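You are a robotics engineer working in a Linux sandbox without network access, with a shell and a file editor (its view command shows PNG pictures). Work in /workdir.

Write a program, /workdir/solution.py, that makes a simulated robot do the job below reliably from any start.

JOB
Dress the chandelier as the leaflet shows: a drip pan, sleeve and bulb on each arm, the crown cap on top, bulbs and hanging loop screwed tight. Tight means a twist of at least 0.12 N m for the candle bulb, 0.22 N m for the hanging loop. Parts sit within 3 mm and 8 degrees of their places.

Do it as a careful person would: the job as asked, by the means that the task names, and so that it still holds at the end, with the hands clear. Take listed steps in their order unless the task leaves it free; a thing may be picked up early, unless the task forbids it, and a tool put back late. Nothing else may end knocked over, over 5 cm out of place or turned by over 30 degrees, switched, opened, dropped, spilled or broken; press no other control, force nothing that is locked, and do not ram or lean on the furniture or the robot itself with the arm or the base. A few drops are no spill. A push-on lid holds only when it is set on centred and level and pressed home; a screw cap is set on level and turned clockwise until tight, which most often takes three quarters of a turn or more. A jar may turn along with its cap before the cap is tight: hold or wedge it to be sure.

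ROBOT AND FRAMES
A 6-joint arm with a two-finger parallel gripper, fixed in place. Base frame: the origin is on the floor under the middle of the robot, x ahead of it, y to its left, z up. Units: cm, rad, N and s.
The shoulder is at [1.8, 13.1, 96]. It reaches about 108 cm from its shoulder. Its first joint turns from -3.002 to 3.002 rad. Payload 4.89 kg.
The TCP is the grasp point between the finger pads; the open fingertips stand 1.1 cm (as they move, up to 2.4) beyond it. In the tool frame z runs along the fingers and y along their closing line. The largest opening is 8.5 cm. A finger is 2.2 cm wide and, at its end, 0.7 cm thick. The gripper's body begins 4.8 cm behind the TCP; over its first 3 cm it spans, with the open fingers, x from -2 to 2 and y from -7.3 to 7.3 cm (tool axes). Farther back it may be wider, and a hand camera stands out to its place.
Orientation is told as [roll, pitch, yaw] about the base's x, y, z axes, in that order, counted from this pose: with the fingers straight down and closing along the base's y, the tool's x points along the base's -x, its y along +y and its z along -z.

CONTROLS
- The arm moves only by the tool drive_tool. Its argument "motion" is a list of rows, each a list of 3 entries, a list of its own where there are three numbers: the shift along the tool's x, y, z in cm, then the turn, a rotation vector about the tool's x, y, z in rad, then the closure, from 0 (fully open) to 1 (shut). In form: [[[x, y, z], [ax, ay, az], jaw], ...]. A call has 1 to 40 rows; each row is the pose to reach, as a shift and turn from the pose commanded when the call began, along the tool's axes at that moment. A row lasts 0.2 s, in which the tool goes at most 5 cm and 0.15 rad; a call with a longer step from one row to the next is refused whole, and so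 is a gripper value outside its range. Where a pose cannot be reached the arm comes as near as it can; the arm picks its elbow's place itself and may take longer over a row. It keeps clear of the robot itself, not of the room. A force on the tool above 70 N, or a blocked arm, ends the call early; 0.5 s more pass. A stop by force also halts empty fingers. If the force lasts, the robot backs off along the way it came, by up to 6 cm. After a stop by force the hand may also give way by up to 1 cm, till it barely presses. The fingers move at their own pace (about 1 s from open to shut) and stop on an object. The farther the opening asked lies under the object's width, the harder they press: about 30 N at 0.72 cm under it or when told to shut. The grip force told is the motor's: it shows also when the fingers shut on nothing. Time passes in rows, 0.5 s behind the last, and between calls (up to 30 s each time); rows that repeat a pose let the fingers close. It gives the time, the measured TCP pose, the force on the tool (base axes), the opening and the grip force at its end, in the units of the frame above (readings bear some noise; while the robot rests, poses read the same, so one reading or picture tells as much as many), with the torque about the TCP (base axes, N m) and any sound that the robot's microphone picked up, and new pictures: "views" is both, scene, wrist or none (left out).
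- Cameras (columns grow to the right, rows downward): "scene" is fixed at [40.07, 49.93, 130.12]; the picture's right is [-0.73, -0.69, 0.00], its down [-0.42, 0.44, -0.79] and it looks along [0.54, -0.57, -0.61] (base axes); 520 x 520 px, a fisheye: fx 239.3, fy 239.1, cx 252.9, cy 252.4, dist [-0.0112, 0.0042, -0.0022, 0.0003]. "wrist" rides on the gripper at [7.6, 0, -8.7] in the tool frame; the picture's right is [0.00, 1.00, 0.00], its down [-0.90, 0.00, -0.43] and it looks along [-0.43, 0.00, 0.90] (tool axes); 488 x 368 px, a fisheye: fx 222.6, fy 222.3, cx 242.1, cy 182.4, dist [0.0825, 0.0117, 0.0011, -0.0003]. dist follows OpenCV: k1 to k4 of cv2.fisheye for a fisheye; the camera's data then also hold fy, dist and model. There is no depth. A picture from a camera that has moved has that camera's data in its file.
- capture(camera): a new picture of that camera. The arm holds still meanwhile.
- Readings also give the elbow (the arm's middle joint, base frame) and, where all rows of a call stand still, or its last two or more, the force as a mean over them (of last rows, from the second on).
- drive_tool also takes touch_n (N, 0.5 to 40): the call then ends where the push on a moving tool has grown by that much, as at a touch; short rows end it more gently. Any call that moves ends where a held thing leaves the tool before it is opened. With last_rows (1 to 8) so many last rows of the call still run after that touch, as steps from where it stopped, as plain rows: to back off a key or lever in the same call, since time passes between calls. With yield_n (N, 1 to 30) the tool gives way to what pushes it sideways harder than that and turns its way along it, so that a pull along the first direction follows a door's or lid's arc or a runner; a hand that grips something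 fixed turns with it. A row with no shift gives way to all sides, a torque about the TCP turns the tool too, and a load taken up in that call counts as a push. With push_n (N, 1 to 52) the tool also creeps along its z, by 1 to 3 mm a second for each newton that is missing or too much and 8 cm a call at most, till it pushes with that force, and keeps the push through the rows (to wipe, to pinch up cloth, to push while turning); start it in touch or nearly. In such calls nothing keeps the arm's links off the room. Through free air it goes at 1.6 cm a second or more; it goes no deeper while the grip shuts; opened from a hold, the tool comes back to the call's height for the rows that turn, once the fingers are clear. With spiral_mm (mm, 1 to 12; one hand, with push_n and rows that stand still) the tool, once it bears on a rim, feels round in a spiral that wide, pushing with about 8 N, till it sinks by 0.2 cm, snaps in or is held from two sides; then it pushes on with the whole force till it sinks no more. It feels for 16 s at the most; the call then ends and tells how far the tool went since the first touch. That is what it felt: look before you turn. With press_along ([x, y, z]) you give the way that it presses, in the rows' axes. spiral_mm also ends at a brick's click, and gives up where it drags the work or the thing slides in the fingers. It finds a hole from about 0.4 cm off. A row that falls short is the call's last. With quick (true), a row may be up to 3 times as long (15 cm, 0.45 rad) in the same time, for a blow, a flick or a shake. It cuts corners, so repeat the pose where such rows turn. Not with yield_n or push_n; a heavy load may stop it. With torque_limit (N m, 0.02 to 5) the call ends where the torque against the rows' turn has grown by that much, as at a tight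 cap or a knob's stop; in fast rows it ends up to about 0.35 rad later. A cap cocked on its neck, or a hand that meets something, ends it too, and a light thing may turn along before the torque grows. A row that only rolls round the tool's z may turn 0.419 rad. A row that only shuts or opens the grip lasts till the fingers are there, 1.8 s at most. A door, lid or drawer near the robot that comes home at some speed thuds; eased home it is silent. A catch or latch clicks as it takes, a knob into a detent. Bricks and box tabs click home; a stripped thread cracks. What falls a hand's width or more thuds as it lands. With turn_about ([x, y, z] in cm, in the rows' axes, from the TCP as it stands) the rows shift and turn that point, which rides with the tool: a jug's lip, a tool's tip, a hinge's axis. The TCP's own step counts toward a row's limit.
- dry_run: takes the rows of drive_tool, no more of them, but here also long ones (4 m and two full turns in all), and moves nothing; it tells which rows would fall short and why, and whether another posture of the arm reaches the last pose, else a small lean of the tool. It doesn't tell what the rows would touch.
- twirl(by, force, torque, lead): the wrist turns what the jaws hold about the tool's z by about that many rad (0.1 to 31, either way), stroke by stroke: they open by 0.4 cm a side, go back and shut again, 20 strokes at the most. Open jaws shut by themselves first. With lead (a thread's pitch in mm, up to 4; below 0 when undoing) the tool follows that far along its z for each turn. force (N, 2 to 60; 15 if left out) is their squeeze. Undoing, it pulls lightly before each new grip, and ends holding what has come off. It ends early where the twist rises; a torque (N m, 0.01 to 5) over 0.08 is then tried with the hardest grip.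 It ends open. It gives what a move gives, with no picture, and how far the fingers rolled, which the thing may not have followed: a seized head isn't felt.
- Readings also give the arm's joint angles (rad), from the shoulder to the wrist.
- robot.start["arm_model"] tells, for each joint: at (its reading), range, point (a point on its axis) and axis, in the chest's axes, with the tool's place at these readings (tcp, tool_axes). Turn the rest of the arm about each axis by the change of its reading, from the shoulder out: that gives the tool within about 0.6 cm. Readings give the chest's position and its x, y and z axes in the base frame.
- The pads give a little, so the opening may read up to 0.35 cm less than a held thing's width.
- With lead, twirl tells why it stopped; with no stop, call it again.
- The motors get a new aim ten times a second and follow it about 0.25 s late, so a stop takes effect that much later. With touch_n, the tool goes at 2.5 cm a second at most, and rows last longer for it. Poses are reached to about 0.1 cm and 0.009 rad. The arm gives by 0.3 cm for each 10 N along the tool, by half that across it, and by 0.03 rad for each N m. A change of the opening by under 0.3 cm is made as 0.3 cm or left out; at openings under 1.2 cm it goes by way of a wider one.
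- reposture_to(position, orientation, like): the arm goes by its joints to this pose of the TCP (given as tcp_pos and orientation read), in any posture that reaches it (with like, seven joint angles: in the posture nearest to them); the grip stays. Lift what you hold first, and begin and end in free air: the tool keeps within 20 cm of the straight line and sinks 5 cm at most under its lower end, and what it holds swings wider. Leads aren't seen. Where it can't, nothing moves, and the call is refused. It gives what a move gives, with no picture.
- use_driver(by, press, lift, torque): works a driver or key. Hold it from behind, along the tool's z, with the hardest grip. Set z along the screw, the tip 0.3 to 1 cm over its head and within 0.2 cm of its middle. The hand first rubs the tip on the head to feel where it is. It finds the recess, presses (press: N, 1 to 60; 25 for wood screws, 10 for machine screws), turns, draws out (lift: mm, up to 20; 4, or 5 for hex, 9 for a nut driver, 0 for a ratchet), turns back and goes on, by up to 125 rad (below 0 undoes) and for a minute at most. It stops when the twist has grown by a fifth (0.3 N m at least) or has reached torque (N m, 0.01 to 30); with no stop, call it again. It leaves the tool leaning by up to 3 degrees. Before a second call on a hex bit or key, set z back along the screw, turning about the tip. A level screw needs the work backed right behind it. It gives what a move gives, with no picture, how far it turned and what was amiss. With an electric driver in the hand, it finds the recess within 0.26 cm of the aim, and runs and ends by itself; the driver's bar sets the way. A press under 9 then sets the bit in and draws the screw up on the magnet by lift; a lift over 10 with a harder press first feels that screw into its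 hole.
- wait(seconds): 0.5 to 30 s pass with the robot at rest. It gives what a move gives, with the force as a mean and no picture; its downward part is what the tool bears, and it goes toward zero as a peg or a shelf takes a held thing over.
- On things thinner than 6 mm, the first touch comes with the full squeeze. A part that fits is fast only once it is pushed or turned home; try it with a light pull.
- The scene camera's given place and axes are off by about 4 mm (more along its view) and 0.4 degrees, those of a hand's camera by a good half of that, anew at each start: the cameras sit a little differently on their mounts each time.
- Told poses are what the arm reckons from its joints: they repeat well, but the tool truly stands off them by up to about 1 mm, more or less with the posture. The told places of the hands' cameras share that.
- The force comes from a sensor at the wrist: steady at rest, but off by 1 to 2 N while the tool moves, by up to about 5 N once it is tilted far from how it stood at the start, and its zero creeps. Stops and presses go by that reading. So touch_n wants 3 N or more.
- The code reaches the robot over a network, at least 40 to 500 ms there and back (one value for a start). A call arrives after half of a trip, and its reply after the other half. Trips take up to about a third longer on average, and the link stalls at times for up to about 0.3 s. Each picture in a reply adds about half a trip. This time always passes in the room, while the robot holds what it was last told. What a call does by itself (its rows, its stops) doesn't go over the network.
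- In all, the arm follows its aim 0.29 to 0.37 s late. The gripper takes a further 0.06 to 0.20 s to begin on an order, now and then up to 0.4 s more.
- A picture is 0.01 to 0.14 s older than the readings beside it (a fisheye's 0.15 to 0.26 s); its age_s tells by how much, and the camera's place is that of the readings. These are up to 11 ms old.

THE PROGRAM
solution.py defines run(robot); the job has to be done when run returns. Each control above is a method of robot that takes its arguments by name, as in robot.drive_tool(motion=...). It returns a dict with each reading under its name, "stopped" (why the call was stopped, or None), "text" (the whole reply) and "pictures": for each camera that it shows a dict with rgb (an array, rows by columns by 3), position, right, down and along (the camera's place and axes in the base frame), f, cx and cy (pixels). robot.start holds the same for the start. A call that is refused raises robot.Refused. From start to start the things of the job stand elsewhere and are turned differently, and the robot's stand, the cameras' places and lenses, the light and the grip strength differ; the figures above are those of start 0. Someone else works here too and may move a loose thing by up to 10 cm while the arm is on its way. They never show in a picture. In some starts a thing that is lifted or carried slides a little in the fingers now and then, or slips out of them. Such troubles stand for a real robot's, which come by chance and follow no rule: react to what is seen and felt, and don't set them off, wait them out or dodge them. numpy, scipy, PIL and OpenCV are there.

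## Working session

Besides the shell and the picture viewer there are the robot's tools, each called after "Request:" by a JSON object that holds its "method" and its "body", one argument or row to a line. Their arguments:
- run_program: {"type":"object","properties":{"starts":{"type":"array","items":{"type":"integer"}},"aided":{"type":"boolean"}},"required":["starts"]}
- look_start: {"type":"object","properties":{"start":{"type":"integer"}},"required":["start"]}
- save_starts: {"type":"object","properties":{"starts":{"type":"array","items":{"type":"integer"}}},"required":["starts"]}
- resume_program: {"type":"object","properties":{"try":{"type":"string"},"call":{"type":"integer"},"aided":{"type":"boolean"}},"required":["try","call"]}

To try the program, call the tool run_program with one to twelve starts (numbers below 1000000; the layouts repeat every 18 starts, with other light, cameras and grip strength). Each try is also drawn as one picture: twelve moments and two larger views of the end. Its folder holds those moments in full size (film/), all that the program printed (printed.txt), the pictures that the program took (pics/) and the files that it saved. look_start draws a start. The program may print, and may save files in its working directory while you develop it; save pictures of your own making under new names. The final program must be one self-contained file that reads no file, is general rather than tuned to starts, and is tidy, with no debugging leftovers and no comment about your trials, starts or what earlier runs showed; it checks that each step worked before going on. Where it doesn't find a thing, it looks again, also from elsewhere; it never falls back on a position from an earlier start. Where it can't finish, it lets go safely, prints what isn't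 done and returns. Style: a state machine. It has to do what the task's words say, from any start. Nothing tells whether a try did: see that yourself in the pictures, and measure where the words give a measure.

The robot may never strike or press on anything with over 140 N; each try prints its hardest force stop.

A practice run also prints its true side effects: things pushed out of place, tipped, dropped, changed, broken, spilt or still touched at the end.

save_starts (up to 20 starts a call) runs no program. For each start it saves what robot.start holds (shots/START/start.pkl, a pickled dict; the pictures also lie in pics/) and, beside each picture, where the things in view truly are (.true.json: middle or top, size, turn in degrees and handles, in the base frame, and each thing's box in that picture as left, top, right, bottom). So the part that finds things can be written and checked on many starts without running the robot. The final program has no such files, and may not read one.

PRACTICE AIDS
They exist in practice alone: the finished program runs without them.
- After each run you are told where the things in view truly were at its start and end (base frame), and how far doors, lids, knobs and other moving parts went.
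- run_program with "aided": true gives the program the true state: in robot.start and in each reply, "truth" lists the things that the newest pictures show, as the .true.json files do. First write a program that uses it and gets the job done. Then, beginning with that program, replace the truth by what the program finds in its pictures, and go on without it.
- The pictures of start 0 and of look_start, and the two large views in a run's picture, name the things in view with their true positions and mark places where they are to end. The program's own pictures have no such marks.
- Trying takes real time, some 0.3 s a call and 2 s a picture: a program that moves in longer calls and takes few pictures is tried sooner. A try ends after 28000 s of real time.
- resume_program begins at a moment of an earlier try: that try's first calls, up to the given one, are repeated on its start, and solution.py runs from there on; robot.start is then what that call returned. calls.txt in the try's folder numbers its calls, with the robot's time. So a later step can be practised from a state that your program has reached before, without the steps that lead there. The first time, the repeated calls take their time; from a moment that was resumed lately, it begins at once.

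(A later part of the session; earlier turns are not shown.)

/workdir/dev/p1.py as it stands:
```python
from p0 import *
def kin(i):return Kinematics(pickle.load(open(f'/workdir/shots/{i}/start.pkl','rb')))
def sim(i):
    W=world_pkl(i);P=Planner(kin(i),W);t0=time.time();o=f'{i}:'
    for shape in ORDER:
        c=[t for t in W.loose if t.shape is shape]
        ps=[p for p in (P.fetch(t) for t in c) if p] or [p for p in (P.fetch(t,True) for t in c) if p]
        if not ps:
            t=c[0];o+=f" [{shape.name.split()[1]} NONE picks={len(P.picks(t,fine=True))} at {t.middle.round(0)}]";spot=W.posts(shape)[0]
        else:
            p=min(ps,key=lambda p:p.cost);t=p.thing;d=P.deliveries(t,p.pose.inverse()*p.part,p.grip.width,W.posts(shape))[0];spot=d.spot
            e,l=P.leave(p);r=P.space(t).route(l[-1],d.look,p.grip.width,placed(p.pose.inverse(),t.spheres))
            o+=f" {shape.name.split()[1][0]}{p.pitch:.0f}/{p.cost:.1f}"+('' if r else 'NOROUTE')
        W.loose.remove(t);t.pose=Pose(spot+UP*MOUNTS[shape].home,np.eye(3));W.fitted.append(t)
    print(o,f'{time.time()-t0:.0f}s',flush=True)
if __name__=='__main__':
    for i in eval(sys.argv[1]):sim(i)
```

```bash
cd /workdir/dev; cat src/60_arm.py; sed -n 1,230p src/70_job.py
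```

```text
# ---------------------------------------------------------------- moving

class Mishap(Exception):
    """A step did not go as planned."""


class Arm:
    """Sends the tool along paths of base-frame poses and keeps the latest readings."""

    def __init__(self, robot):
        self.robot = robot
        self.read(robot.start)
        self.aim, self.asked = self.pose, OPEN      # the pose and the opening that were commanded last
        self.trail = []                             # the poses that the tool has crept through since it left the open

    def read(self, reply):
        self.pose = Pose(np.array(reply['tcp_pos'], float),
                         Rotation.from_euler('xyz', reply['orientation']).as_matrix() * (-1, 1, -1))
        self.opening, self.squeeze = reply['gripper_width'], reply['gripper_force']
        self.force, self.torque = np.array(reply['contact_force'], float), np.array(reply['torque'], float)
        self.stopped = reply['stopped']

    def send(self, poses, **limits):
        """One call with these rows. Rows count from the commanded pose, which has to be reckoned along."""
        back = self.aim.inverse()
        rows = [[(back * a).p.tolist(), turn_of((back * a).R).tolist(), 1 - self.asked / OPEN] for a in poses]
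        self.read(self.robot.drive_tool(motion=rows, **limits))
        distance, angle = poses[-1].gap(self.pose)
        arrived = not self.stopped and distance < .8 + .01 * self.aim.gap(poses[-1])[0] and angle < .1
        if self.stopped and 'measured' not in self.stopped:
            passed = [self.aim] + along([self.aim] + poses, .05, .005)
            self.aim = passed[nearest(passed, self.pose)]
        else:
            self.aim = poses[-1] if arrived else self.pose
        return arrived

    def anchor(self):
        """Counts the next move from where the tool truly is, which takes out the error of the moves before."""
        self.aim = self.pose

    def follow(self, poses, step=4.5, angle=.14, **limits):
        """Goes through the poses in straight legs; tells whether the tool got to the end."""
        rows = along([self.aim] + list(poses), step, angle)
        while rows:
            n = next((i for i, a in enumerate(rows) if i == 39 or self.aim.gap(a)[1] > 2.8), len(rows))
            now, rows = rows[:n], rows[n:]
            if not self.send(now if rows else now + now[-1:], **limits):
                return False
        return True

    def creep(self, poses, step=.4, touch=8):
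        """The same, slowly, and only until the tool touches something."""
        way = [self.aim] + along([self.aim] + list(poses), step, step / 12)
        arrived = self.follow(poses, step, step / 12, touch_n=touch)
        self.trail = self.trail + way[:nearest(way, self.aim)]
        return arrived

    def retrace(self):
        """Creeps back along the trail, or upward if there is none; tells whether the tool got to the end."""
        trail = self.trail or [self.aim.moved(3 * UP)]
        arrived = self.creep(trail[::-1], .5, 15)
        self.trail = trail[:nearest(trail, self.aim)]
        return arrived

    def feel(self):
        """Presses down lightly and feels round in a spiral; tells whether the load came to be held from the sides."""
        self.send([self.aim] * 3, push_n=6, spiral_mm=4, press_along=(-UP @ self.aim.R).tolist())
        self.anchor()
        return 'two sides' in (self.stopped or '')

    def twist(self, axis, readings=1):
        """The torque about the upright through this point, as the mean of some readings."""
        total = 0.
        for i in range(readings):
            if i:
                self.send([self.aim])
            total += self.torque[2] + np.cross(self.pose.p - axis, self.force)[2] / 100
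        return total / readings

    def jaws(self, opening):
        before, self.asked = self.asked, float(np.clip(opening, 0, OPEN))
        if self.asked != before:
            self.send([self.aim] * 3)


# ---------------------------------------------------------------- the job

class Job:
    """The state machine. Each state is a method that does one step, checks it, and returns the next state."""
    PATIENCE = 48       # fresh starts and mishaps without progress, after which the job is given up
    # Rings of survey views about the arm's first axis: radius, degrees between views, tilt and swivel of the hand.
    SWEEPS = [[(51, 22, -.1, 0), (75, 14, -.05, 0)], [(42, 25, -.1, .9), (62, 17, -.1, -.9), (78, 15, .05, .9)],
              [(48, 21, -.1, -1.5), (68, 15, 0, 1.5)]]

    def __init__(self, robot):
        self.robot, self.arm, self.world = robot, Arm(robot), World()
        self.kinematics = Kinematics(robot.start)
        self.planner = Planner(self.kinematics, self.world)
        self.home = self.arm.pose
        self.seat, self.blue = UPRIGHT, None        # the camera's error on the hand, and the table's colour
        self.awkward = []                           # parts that are best taken before the chandelier fills
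        self.thing = self.pick = self.delivery = None
        self.venture = None                         # the pose that is to blame if the present step goes wrong
        self.held, self.aside = None, False         # the part's pose in the hand, and whether it goes back to the table
        self.towing = None                          # a part that the held sleeve is to move, and the sleeve's path
        self.arc, self.notch, self.turns = None, 0, 0.
        self.attempts = self.setbacks = 0

    def run(self):
        """Steps through the states. A failed step, a refused call or an unusable picture leads to recovery."""
        state = self.survey
        while state:
            try:
                state = state()
            except (Mishap, self.robot.Refused, ValueError, cv2.error) as trouble:
                print(f'{state.__name__}: {trouble}')
                self.setbacks += 1
                if state == self.finish:
                    break
                state = self.recover if self.setbacks < self.PATIENCE else self.finish
        for shape in ORDER[len(self.world.fitted):]:
            print(f'Not done: a {shape.name} is not on.')
        for thing in self.world.fitted:
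            if thing.slack:
                print(f'Not done: a {thing.shape.name} is not tight.')

    # ---- what the states share

    def look(self):
        view = View(self.robot.capture(camera='wrist')['pictures']['wrist'], self.blue, self.arm.pose, self.arm.opening)
        view.camera, self.blue = view.told * self.seat, view.blue
        return view

    def situation(self):
        """The space round the hand, its opening and its load."""
        if self.held:
            return self.planner.space(self.thing), self.arm.opening, placed(self.held, self.thing.shape.spheres)
        return self.planner.space(), self.arm.opening, None

    def withdraw(self, planned=None):
        """Leaves a tight place; if no better way is found, by the one planned before, or else as the hand came in."""
        (space, opening, load), arm = self.situation(), self.arm
        if space.clearance(arm.aim, opening, load) < Space.FREE:
            way = space.way_out(arm.aim, opening, load) or planned
            arrived = arm.creep(way, .5, 15) if way else arm.retrace()
            if not arrived or space.clearance(arm.aim, opening, load) < Space.SAFE:
                raise Mishap(arm.stopped or 'the hand is hemmed in')

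    def travel(self, goal, opening=None):
        """Goes to a pose in the open; tells whether it got there. The fingers narrow before, but widen only there."""
        arm, opening = self.arm, opening or self.arm.asked
        arm.jaws(min(opening, arm.asked))
        arm.anchor()
        space, width, load = self.situation()
        legs, arm.trail = space.route(arm.aim, goal, width, load), []
        arrived = legs and all(arm.follow([leg.at(i) for i in range(len(leg.p) - 1, 0, -2)][::-1]) for leg in legs)
        if legs and arm.stopped:
            raise Mishap(arm.stopped)
        if arrived:
            arm.jaws(opening)
        return bool(arrived)

    def sweep(self, rings):
        """Pictures from above, from all places on these rings that look onto the table."""
        origin, views = self.kinematics.origin * (1, 1, 0), []
        ground = level_grid((-110, -130), (130, 130), 1.5) + UP * TABLE
        blue = np.zeros(ground.shape[:2], np.uint8)
        poses = [Pose(origin + radius * heading(a) + UP * 109, hand_axes(a + swivel, tilt))
                 for radius, step, tilt, swivel in rings for a in np.radians(np.arange(-130 // step * step, 131, step))]
        seen = [View(picture) for picture in self.robot.start['pictures'].values()]
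        while True:
            for view in seen:
                blue |= View.sample(view.share('table') * view.free, view.pixels(ground)) > .7
            hull = cv2.convexHull(np.float32(ground[largest_patch(blue, 3)][:, :2]))
            wanted = [i for i, a in enumerate(poses) if cv2.pointPolygonTest(hull, a.p[:2].tolist(), True) > -9]
            if not wanted:
                return views
            pose = poses.pop(min(wanted, key=lambda i: np.linalg.norm(poses[i].p - self.arm.pose.p)))
            seen = [self.look()] if self.travel(pose, OPEN) else []
            views += seen

    def circle(self, target, swivels, tilt, places):
        """Pictures of a point from several sides, with the point at one of these places in the tool frame."""
        views = []
        for R in hand_axes(self.kinematics.outward(target) + np.radians(swivels), tilt):
            if any(self.travel(Pose(target - R @ place, R)) for place in places):
                views.append(self.look())
        return views

    def sight_part(self):
        """Measures the part on the table in a new picture; if nothing of it shows there, it is struck off."""
        found = self.world.measure_nearby(self.thing, self.look())
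        if found.seen > .5 and found.match < .15:
            self.world.loose.remove(self.thing)
            raise Mishap(f'the {self.thing.shape.name} is no longer where it was')
        return found

    def has_grip(self, width):
        return self.arm.squeeze > 6 and abs(self.arm.opening - width) < .75

    def let_go(self, opening=None):
        self.held = None
        self.arm.jaws(opening or self.pick.grip.width + 1.6)
        self.withdraw()

    def swing(self, notch):
        """Moves the open fingers along their arc round the part."""
        notches = np.linspace(self.notch, notch, 2 + abs(notch - self.notch) // 2).round().astype(int)
        if not self.arm.follow([self.arc.at(i).moved(self.thing.pose.p) for i in notches]):
            raise Mishap(f'the hand cannot get round the {self.thing.shape.name}')
        self.notch = notch

    # ---- the states

    def survey(self):
        """Finds the chandelier, the furnishings and all loose parts."""
        world, views = self.world, []
        for count, rings in enumerate(self.SWEEPS):
            views += self.sweep(rings)
            if not views:
                raise Mishap('the hand cannot get over the table')
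            if not world.chandelier:
                if not world.find_chandelier(views):
                    continue
                views += self.circle(world.chandelier.pose.p + 14 * UP, (-150, -80, 80, 150), -.1,
                                     [(-15, 0, 20), (-11, 0, 20), (-7, 0, 21)])
                found, self.seat = calibrate(world.chandelier.pose, views)
                world.chandelier.pose = found.pose
            elif count == 1:
                views += self.circle(world.chandelier.pose.p, (-150, -90, -30, 30, 90, 150), .1,
                                     [(-16, 0, 26), (-14, 0, 33), (-8, 0, 36)])
            world.find_furnishings(views)
            if world.find_parts(views, leaning=count > 0):
                break
        if not world.chandelier:
            raise Mishap('the chandelier is not in sight')
        self.awkward = [t for t in world.loose if self.planner.cornered(t)]
        return self.choose

    def choose(self):
        """Picks the next part of the leaflet's order, or a part that has to be set aside first."""
        world, planner = self.world, self.planner
        self.thing, self.setbacks = next((t for t in world.fitted if t.slack), None), self.setbacks + 1
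        if self.setbacks > self.PATIENCE or len(world.fitted) == len(ORDER) and not self.thing:
            return self.finish
        if self.thing:
            return self.check
        shape = ORDER[len(world.fitted)]
        loose = sorted(world.loose, key=lambda t: (world.failures(t), t not in self.awkward))
        due = [t for t in loose if t.shape is shape]
        urgent = [t for t in due if t in self.awkward]
        trapped = [t for t in loose if t in self.awkward and t not in due]

        def blockers(things):
            return (other for t in things for other in planner.blockers(t))
        tactics = [(2 * trapped, 'aside'), (blockers(trapped), 'aside'), (trapped, 'tow'),
                   (urgent, 'fit'), (urgent, 'aside'), (blockers(urgent), 'aside'), (urgent, 'tow'),
                   (due, 'fit'), (due, 'aside'), (blockers(due), 'aside'), (due, 'tow')]
        for thing, tactic in ((t, tactic) for things, tactic in tactics for t in things):
            self.aside = tactic != 'fit'
            self.pick, path = planner.tow(thing) if tactic == 'tow' else (planner.fetch(thing, self.aside), None)
            if self.pick:
                self.thing, self.towing = self.pick.thing, (thing, path) if tactic == 'tow' else None
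                return self.approach
        raise Mishap(f'no {shape.name} is within reach')

    def approach(self):
        """Goes over the part, measures it again, and puts the open fingers round it."""
        thing, pick = self.thing, self.pick
        way, self.venture = [pick.pose] + pick.empty, pick.pose
        if not self.travel(way[-1], pick.opening):
            raise Mishap(f'no way leads to the {thing.shape.name}')
        found = self.sight_part()
        if found.seen > .25:
            if found.match < (.4 if thing.studied else .62):
                return self.study
            shift, thing.pose = found.pose * thing.pose.inverse(), found.pose
            if np.dot(pick.pose.gap(shift * pick.pose), (1, 3)) > .6:
                return self.choose
            self.pick = pick._replace(part=shift * pick.part, pose=shift * pick.pose)
            way = [shift * pose for pose in way]
        way = self.planner.space(thing).eased(way, pick.opening, thing)
        self.arm.anchor()
        if not self.arm.creep(way[::-1]) and self.arm.pose.gap(way[0])[0] > .25:
            self.arm.retrace()
            raise Mishap(f'the fingers touched something on the way to the {thing.shape.name}')
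        return self.grip

    def study(self):
        """Looks from several sides at a part that does not show as expected: it may lean on something."""
        thing, world, views = self.thing, self.world, [self.look()]
        views += self.circle(thing.middle, (-130, -45, 45, 130), .3, [(2, 0, 10), (0, 0, 16), (-2, 0, 26)])
        masks = [world.sight(view, thing.spheres, thing) for view in views]
        fits = [measure(thing.shape, thing.pose, views, masks) for measure in (world.measure, world.measure_leaning)]
        found = max(fits, key=lambda f: f.match)
        if found.match < .3:
            world.loose.remove(thing)
        if found.match < .45 or thing.studied:
            raise Mishap(f'the {thing.shape.name} cannot be made out')
        thing.pose, thing.studied = found.pose, True
        return self.choose

    def grip(self):
        """Centres the fingers by a last picture, closes them, and lifts."""
        thing, pick, arm = self.thing, self.pick, self.arm
        found = self.sight_part()
        shift = found.pose * thing.pose.inverse() if found.match > .5 and found.seen > .25 else UPRIGHT
        pose, part, thing.pose = shift * pick.pose, shift * pick.part, shift * thing.pose
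        if np.dot(pose.gap(pick.pose), (1, 3)) > 1:
            self.withdraw(pick.empty)
            return self.choose
        if pose.gap(arm.pose)[0] > .08:
            arm.anchor()
            arm.creep([pose], .1)
        for harder in (0, .35):
```

```bash
cd /workdir/dev; sed -n 230,460p src/70_job.py; cat build.sh lint.py u8.py
```

```text
        for harder in (0, .35):
            arm.jaws(pick.grip.width - .45 - harder)
            if arm.squeeze > 10:
                break
        if not self.has_grip(pick.grip.width):
            raise Mishap(f'the fingers missed the {thing.shape.name}')
        held = arm.pose.inverse() * part
        centre = (held * pick.grip.frame).p
        if pick.grip.firm:
            held = held.turned(shortest_turn(held.R[:, 2], unit(held.R[:, 2] * (1, 0, 1))), centre)
        self.held, self.attempts = held.moved(np.array([0, -pick.grip.aside - centre[1], 0])), 0
        thing.pose = part
        try:
            self.withdraw(pick.laden)
        except Mishap:
            stuck = self.has_grip(pick.grip.width)
            if stuck:
                arm.creep([pose], .3)
            self.let_go(pick.opening)
            spot = self.world.post_under(thing)
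            if not stuck or not thing.slack or spot is None:
                raise
            # A bulb or loop that its post does not let go is on it after all, and only has to be screwed tight.
            self.world.put_on(thing, spot, part.R)
            return self.embrace
        return self.tow if self.towing else self.carry

    def tow(self):
        """Moves a part that is out of reach to a better place, with the end of the held sleeve."""
        (far, points), arm = self.towing, self.arm
        self.held = arm.pose.inverse() * fit_in_hand(SLEEVE, arm.pose * self.held, self.look(), .12).pose
        way = self.planner.pull(far, points, self.thing, self.held)
        if not way or not self.travel(way[0]) or not self.has_grip(self.pick.grip.width):
            raise Mishap(f'the sleeve did not get to the {far.shape.name}')
        arm.anchor()
        if not arm.creep(way, touch=7):
            raise Mishap('the sleeve caught on something')
        far.pose = far.pose.moved(points[-2] - points[0])
        self.withdraw()
        return self.carry

    def carry(self):
        """Brings the part over its post, or over a free place on the table."""
        thing, width = self.thing, self.pick.grip.width
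        ends = (self.planner.set_downs if self.aside else self.planner.deliveries)(thing, self.held, width)
        self.venture = None
        self.delivery = next((end for end in ends[:12] if self.travel(end.look)), None)
        if not self.delivery:
            raise Mishap(f'there is no way with the {thing.shape.name}')
        if not self.has_grip(width):
            raise Mishap(f'the {thing.shape.name} has slipped out')
        self.venture = self.delivery.release
        return self.set_down if self.aside else self.align

    def set_down(self):
        """Lays the part on the table and measures where it has come to rest."""
        thing, arm = self.thing, self.arm
        if arm.creep([self.delivery.hover], touch=6):
            arm.creep([self.delivery.release.moved(UP * -.3)], .1, 5)
        thing.pose = arm.pose * self.held
        thing.pose = thing.pose.moved(UP * (TABLE - thing.lowest))
        self.let_go()
        if thing.leaning or self.towing:
            return self.survey
        found = self.sight_part()
        if found.match < .45:
            raise Mishap(f'the {thing.shape.name} is not where it was laid')
        thing.pose, self.awkward = found.pose, [t for t in self.awkward if t is not thing]
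        return self.choose

    def align(self):
        """Measures the part in the hand and its post in one picture, and brings the one over the other."""
        thing, arm, mount = self.thing, self.arm, MOUNTS[self.thing.shape]
        view = self.look()
        drop = (self.delivery.release * self.held).p[2] - TABLE
        found = fit_in_hand(thing.shape, arm.pose * self.held, view, .05 if self.attempts else .12)
        slid, self.held = found.pose.gap(arm.pose * self.held), arm.pose.inverse() * found.pose
        if np.dot(slid, (1, 5)) > .8 and self.attempts < 3:
            self.attempts += 1
            return self.carry
        post = UPRIGHT.moved(self.delivery.spot)
        mask = self.world.sight(view, placed(post, mount.post.spheres), thing)
        mask &= view.clear_of(placed(found.pose, thing.shape.spheres))
        seen = fit(mount.post, post, [view], [mask], (.08, .08, .03, 1e-4, 1e-4, 1e-4), spans=(3, 2, 1.5, 1, 1))
        spot = (seen.pose.p if seen.match > .4 and seen.seen > .2 else post.p) * (1, 1, 0) + UP * TABLE
        upright = Pose(spot, shortest_turn(found.pose.R[:, 2], UP) @ found.pose.R) * self.held.inverse()
        self.delivery = self.delivery._replace(hover=upright.moved(UP * (mount.entry + .4)),
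                                               release=upright.moved(UP * drop))
        arm.anchor()
        if not arm.follow([self.delivery.hover.moved(UP * .6)], 1.5):
            raise Mishap(arm.stopped or 'the arm fell short')
        return self.insert

    def insert(self):
        """Lowers the part onto its post; where it lands on something, the wrist feels round for the way in."""
        thing, arm, mount, delivery = self.thing, self.arm, MOUNTS[self.thing.shape], self.delivery
        end = delivery.release.moved(UP * (.1 if thing.shape in (PAN, SLEEVE) else -.5))
        mouth = delivery.hover.moved(-UP * min(2., delivery.hover.p[2] - end.p[2]))

        def excess():
            """How far the part is still too high, if it is still held."""
            return (arm.pose * self.held).p[2] - TABLE - mount.caught if self.has_grip(self.pick.grip.width) else 0.
        for goal, step, touch in ((delivery.hover, .3, 6), (mouth, .12, 6), (end, .3, 7)):
            arm.anchor()
            if not arm.creep([goal], step, touch):
                break
        confined = (thing.shape is LOOP or excess() > 0) and arm.feel()
        way_back = [arm.aim.moved(UP * (delivery.look.p - arm.aim.p)), delivery.look]
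        if excess() > .3 * confined and arm.creep(way_back, .5, 12):
            self.attempts += 1
            if self.attempts > 3:
                raise Mishap(f'the {thing.shape.name} does not go on')
            return self.align
        self.world.put_on(thing, delivery.spot, (delivery.release * self.held).R)
        self.let_go()
        return self.check

    def check(self):
        """Looks whether the part sits where it belongs, from more sides if one picture leaves a doubt."""
        thing, world, views = self.thing, self.world, [self.look()]
        for swivels in ((), (-60, 0, 60), (-120, 120, 180)):
            views += self.circle(thing.middle, swivels, .45, [(4, 0, 10), (3, 0, 15), (2, 0, 20)]) if swivels else []
            found = world.measure_on_post(thing, views, TABLE + MOUNTS[thing.shape].entry + .3)
            off = found.pose.gap(thing.pose)[0] + .5 * np.linalg.norm(found.pose.R[:, 2] - UP)
            if found.match > .5 and found.seen > .3 and off < .45:
                self.venture, self.setbacks = None, self.setbacks * thing.slack
                return self.embrace if thing.slack else self.choose
        if thing.shape in THREADS and not thing.slack:
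            thing.slack = True
            raise Mishap(f'the {thing.shape.name} is not home')
        found = max(found, world.measure_askew(thing, views), key=lambda f: f.match)
        world.fitted.remove(thing)
        world.loose.append(thing)
        if thing.shape in TOPPLES:
            thing.pose = thing.pose * upside_down(.4 if thing.shape is PAN else 1.5)
            flipped = world.measure_on_post(thing, views)
            found = flipped if flipped.match > found.match - .05 else found
        thing.pose = found.pose
        raise Mishap(f'the {thing.shape.name} does not sit on its post')

    def embrace(self):
        """Puts the open fingers round a bulb or the loop, and finds its axis by pictures from two sides."""
        thing, arm, thread = self.thing, self.arm, THREADS[self.thing.shape]
        self.arc, self.turns, space = self.planner.arc(thing), 0., self.planner.space()
        for self.notch in range(0, len(self.arc.p) if self.arc else 0, NOTCHES // 12):
            pose = self.arc.at(self.notch).moved(thing.pose.p)
            way = space.way_out(pose, thread.clearing)
            if way and self.travel(way[-1], thread.clearing):
                break
        else:
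            raise Mishap(f'the hand cannot get round the {thing.shape.name}')
        arm.anchor()
        if not arm.creep(way[::-1] + [pose]):
            raise Mishap(f'the fingers touched the {thing.shape.name} too soon')
        views = []
        for notch in (min(NOTCHES // 4, len(self.arc.p) - 1), 0):
            self.swing(notch)
            views.append(self.look())
        found = self.world.measure_on_post(thing, views)
        if found.match > .35:
            thing.pose = Pose(np.append(found.pose.p[:2], thing.pose.p[2]), axes(UP, found.pose.R[:, 0]))
        arm.anchor()
        return self.stroke

    def stroke(self):
        """Grips the part and turns it clockwise, to the arc's end or until the wrist feels the twist that it needs."""
        thing, arm, arc = self.thing, self.arm, self.arc
        thread, mount = THREADS[thing.shape], MOUNTS[thing.shape]
        by_faces = abs(arc.R[:NOTCHES // 2 + 1, :, 1] @ thing.pose.R[:, 0]).argmin()
        self.swing(by_faces if thing.shape is LOOP else 0)
        idle, twist, bias = arm.twist(thing.pose.p, 2), 0., arm.force
        arm.jaws(thread.holding)
        if not self.has_grip(thread.width):
            raise Mishap(f'the fingers missed the {thing.shape.name}')
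        while self.notch < len(arc.p) - 1 and twist < thread.twist:
            # A push from the side shows that the true axis lies that way.
            push = (arm.force - bias) * (1, 1, 0)
            thing.pose = thing.pose.moved(.015 * (push - np.clip(push, -2.5, 2.5)))
            gently = twist > .35 * thread.twist or arm.stopped
            steps = np.arange(min(2 if gently else 38, len(arc.p) - self.notch))
            poses = [arc.at(self.notch + i).moved(thing.pose.p - UP * thread.lead * i / NOTCHES) for i in steps]
            if not arm.follow(poses[1:], **({} if gently else {'torque_limit': .4 * thread.twist})) and gently:
                raise Mishap(f'the hand cannot turn the {thing.shape.name}')
            done = np.argmin([pose.gap(arm.aim)[1] for pose in poses])
            self.notch, self.turns = self.notch + done, self.turns + done / NOTCHES
            down = -UP * done / NOTCHES
            thing.pose = Pose(thing.pose.p + down * thread.lead, turn(down * 2 * np.pi) @ thing.pose.R)
            twist = abs(arm.twist(thing.pose.p) - idle)
        loaded = arm.twist(thing.pose.p, 4 if twist > .5 * thread.twist else 1)
        arm.jaws(thread.clearing)
        thing.pose.p[2] = max(thing.pose.p[2], TABLE + mount.home)
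        if twist > .5 * thread.twist and abs(loaded - arm.twist(thing.pose.p, 4)) > .85 * thread.twist:
            thing.pose.p[2], thing.slack = TABLE + mount.home, False
            self.withdraw()
            return self.check
        if self.turns > (mount.rest - mount.home) / thread.lead + 4:
            raise Mishap(f'the {thing.shape.name} does not get tight')
        return self.stroke

    def recover(self):
        """Puts down what is still held and gets clear, before looking at everything again."""
        if self.venture:
            self.world.failed.append(self.venture)
        self.venture = None
        if self.held and self.has_grip(self.pick.grip.width):
            self.aside = True
            self.withdraw()
            return self.carry
        self.held = None
        if self.arm.squeeze > 3:
            self.arm.jaws(self.arm.opening + 1.2)
        self.withdraw()
        return self.survey

    def finish(self):
        """Lowers what is still held until it rests on something, and takes the hand clear of the work."""
        if self.arm.squeeze > 3:
            if self.held:
                below = self.arm.aim.moved(-UP * np.arange(0, 80, .5)[:, None])
                barred = self.planner.space(self.thing).clearance(below, self.arm.opening) < Space.TIGHT
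                self.arm.creep([below.at(max(barred.argmax() - 1, 0))], .5, 7)
            self.held = None
            self.arm.jaws(self.arm.opening + 1.6)
        self.withdraw()
        self.travel(self.home)


def run(robot):
    Job(robot).run()
#!/bin/bash
cd /workdir/dev
python3 - "$@" <<'P'
import glob,sys
s='\n\n\n'.join(open(f).read().strip('\n') for f in sorted(glob.glob('src/*.py')))+'\n'
if len(sys.argv)>1:s+=open('patch.py').read()+f'PATIENCE = {sys.argv[1]}\n'
open('../solution.py','w').write(s);compile(s,'s','exec');print(s.count('\n'),'lines')
P
import ast,re,collections
src=open('/workdir/solution.py').read();T=ast.parse(src)
for f in ast.walk(T):
    if isinstance(f,ast.FunctionDef):
        st={n.id for n in ast.walk(f) if isinstance(n,ast.Name) and isinstance(n.ctx,ast.Store)}|{a.arg for a in f.args.args}
        ld={n.id for n in ast.walk(f) if isinstance(n,ast.Name) and isinstance(n.ctx,ast.Load)}
        u=st-ld-{'_','self'}
        if u:print('unused in',f.name,u)
        if len(re.findall(r'\b'+f.name+r'\b',src))<2 and not f.name.startswith('__'):print('uncalled',f.name)
top={n.id for s in T.body if isinstance(s,ast.Assign) for n in ast.walk(s) if isinstance(n,ast.Name) and isinstance(n.ctx,ast.Store)}
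for n in top:
    if len(re.findall(r'\b'+n+r'\b',src))<2:print('unused global',n)
at=collections.Counter((n.attr,type(n.ctx).__name__) for n in ast.walk(T) if isinstance(n,ast.Attribute))
for (a,c) in at:
    if c=='Store' and (a,'Load') not in at:print('unread attr',a)
import builtins
names={n.id for n in ast.walk(T) if isinstance(n,ast.Name) and isinstance(n.ctx,ast.Store)}|{n.name for n in ast.walk(T) if isinstance(n,(ast.FunctionDef,ast.ClassDef,ast.ExceptHandler))}|{n.arg for n in ast.walk(T) if isinstance(n,ast.arg)}|{(a.asname or a.name) for n in ast.walk(T) if isinstance(n,(ast.Import,ast.ImportFrom)) for a in n.names}
print('undefined',{n.id for n in ast.walk(T) if isinstance(n,ast.Name)}-names-set(dir(builtins)))
print('long',[i+1 for i,l in enumerate(src.split('\n')) if len(l)>120])
from u7 import *
for run,pic,at in (('046_start140',9,(76.5,-26.1,75.7)),('046_start140',9,(77.7,-15.6,75.7)),('046_start32',24,(78.4,-17,75.7))):
    W,r=recworld(run,pic);K=kin(14);P=Planner(K,W)
    t=min(W.loose,key=lambda t:np.linalg.norm(t.middle-at))
    for g in GRIPS[BULB]+[Grip(station(h),3.3,90,25,150) for h in (4.2,6.,6.6)]:
        t0=time.time();p=P.fetch(t,True,[g])
        if p:
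            part=p.pose.inverse()*t.pose;tip=fingertip(g.width);hs=[(t.pose.inverse().apply(p.pose.apply(np.array([x,0,z]))))[[2]][0] for x in (-1.1,1.1) for z in (tip,)]
        print(at,g.frame.p[2],p and (round(p.cost,1),round(p.pitch),p.opening,round(float(P.space(t).clearance(p.pose,p.opening)),2),np.round(hs,1)),f'{time.time()-t0:.0f}s')
```

```bash
cd /workdir/dev; ./build.sh; python3 lint.py; cp ../solution.py solution_047.py; rm -rf src_047; cp -r src src_047; md5sum ../solution.py; grep -n -i -E "truth|start [0-9]|debug|pickle|open\(|TODO|trial" ../solution.py; cat par.sh; cat s2.py
```

```text
1846 lines
undefined set()
long []
58204a4b59d28d3a63b0fa002e949f67  ../solution.py
#!/bin/bash
export OMP_NUM_THREADS=1 OPENBLAS_NUM_THREADS=1
timeout 560 python3 $1 "${2:-range(0,18,2)}" > o1.txt 2>&1 & timeout 560 python3 $1 "${3:-range(1,18,2)}" > o2.txt 2>&1; wait; cat o1.txt o2.txt
from p1 import *
def dry(i,seed=0,W=None):
    W=W or world_pkl(i);W.chance=np.random.default_rng(seed);K=kin(i);J=Job.__new__(Job);J.world,J.kinematics,J.planner=W,K,Planner(K,W);J.setbacks=0
    t0=time.time();J.awkward=[t for t in W.loose if J.planner.cornered(t)];o=f'{i}.{seed}:';T=W.table.inverse();lay=[]
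    while True:
        try:r=J.choose()
        except Mishap as e:o+=f' !!{e}';break
        if r==J.finish:break
        p,t=J.pick,J.thing;held=p.pose.inverse()*p.part;n=t.shape.name.split()[1][0];t.pose=p.part
        if J.towing:far,pts=J.towing;far.pose=far.pose.moved(pts[-2]-pts[0]);o+=' TOW'
        if J.aside:
            d=J.planner.set_downs(t,held,p.grip.width)[0];a=T.apply(t.middle)[:2].round();t.pose=d.release*held;t.pose=t.pose.moved(UP*(TABLE-t.lowest))
            c=J.planner.cornered(t)
            o+=f" [{n}{a} {p.cost:.1f} >{T.apply(t.middle)[:2].round()} {d.cost:.1f}{' CORN' if c else ''}]";J.awkward=[x for x in J.awkward if x is not t]
            if J.towing:J.awkward=[t for t in W.loose if J.planner.cornered(t)]
        else:
            d=J.planner.deliveries(t,held,p.grip.width)[0];W.put_on(t,d.spot,np.eye(3));t.slack=False;J.setbacks=0;o+=f" {n}{p.cost:.1f}"
    print(o,f'fitted {len(W.fitted)} {time.time()-t0:.0f}s',flush=True)
if __name__=='__main__':
    for i in eval(sys.argv[1]):dry(*i) if isinstance(i,tuple) else dry(i)
```

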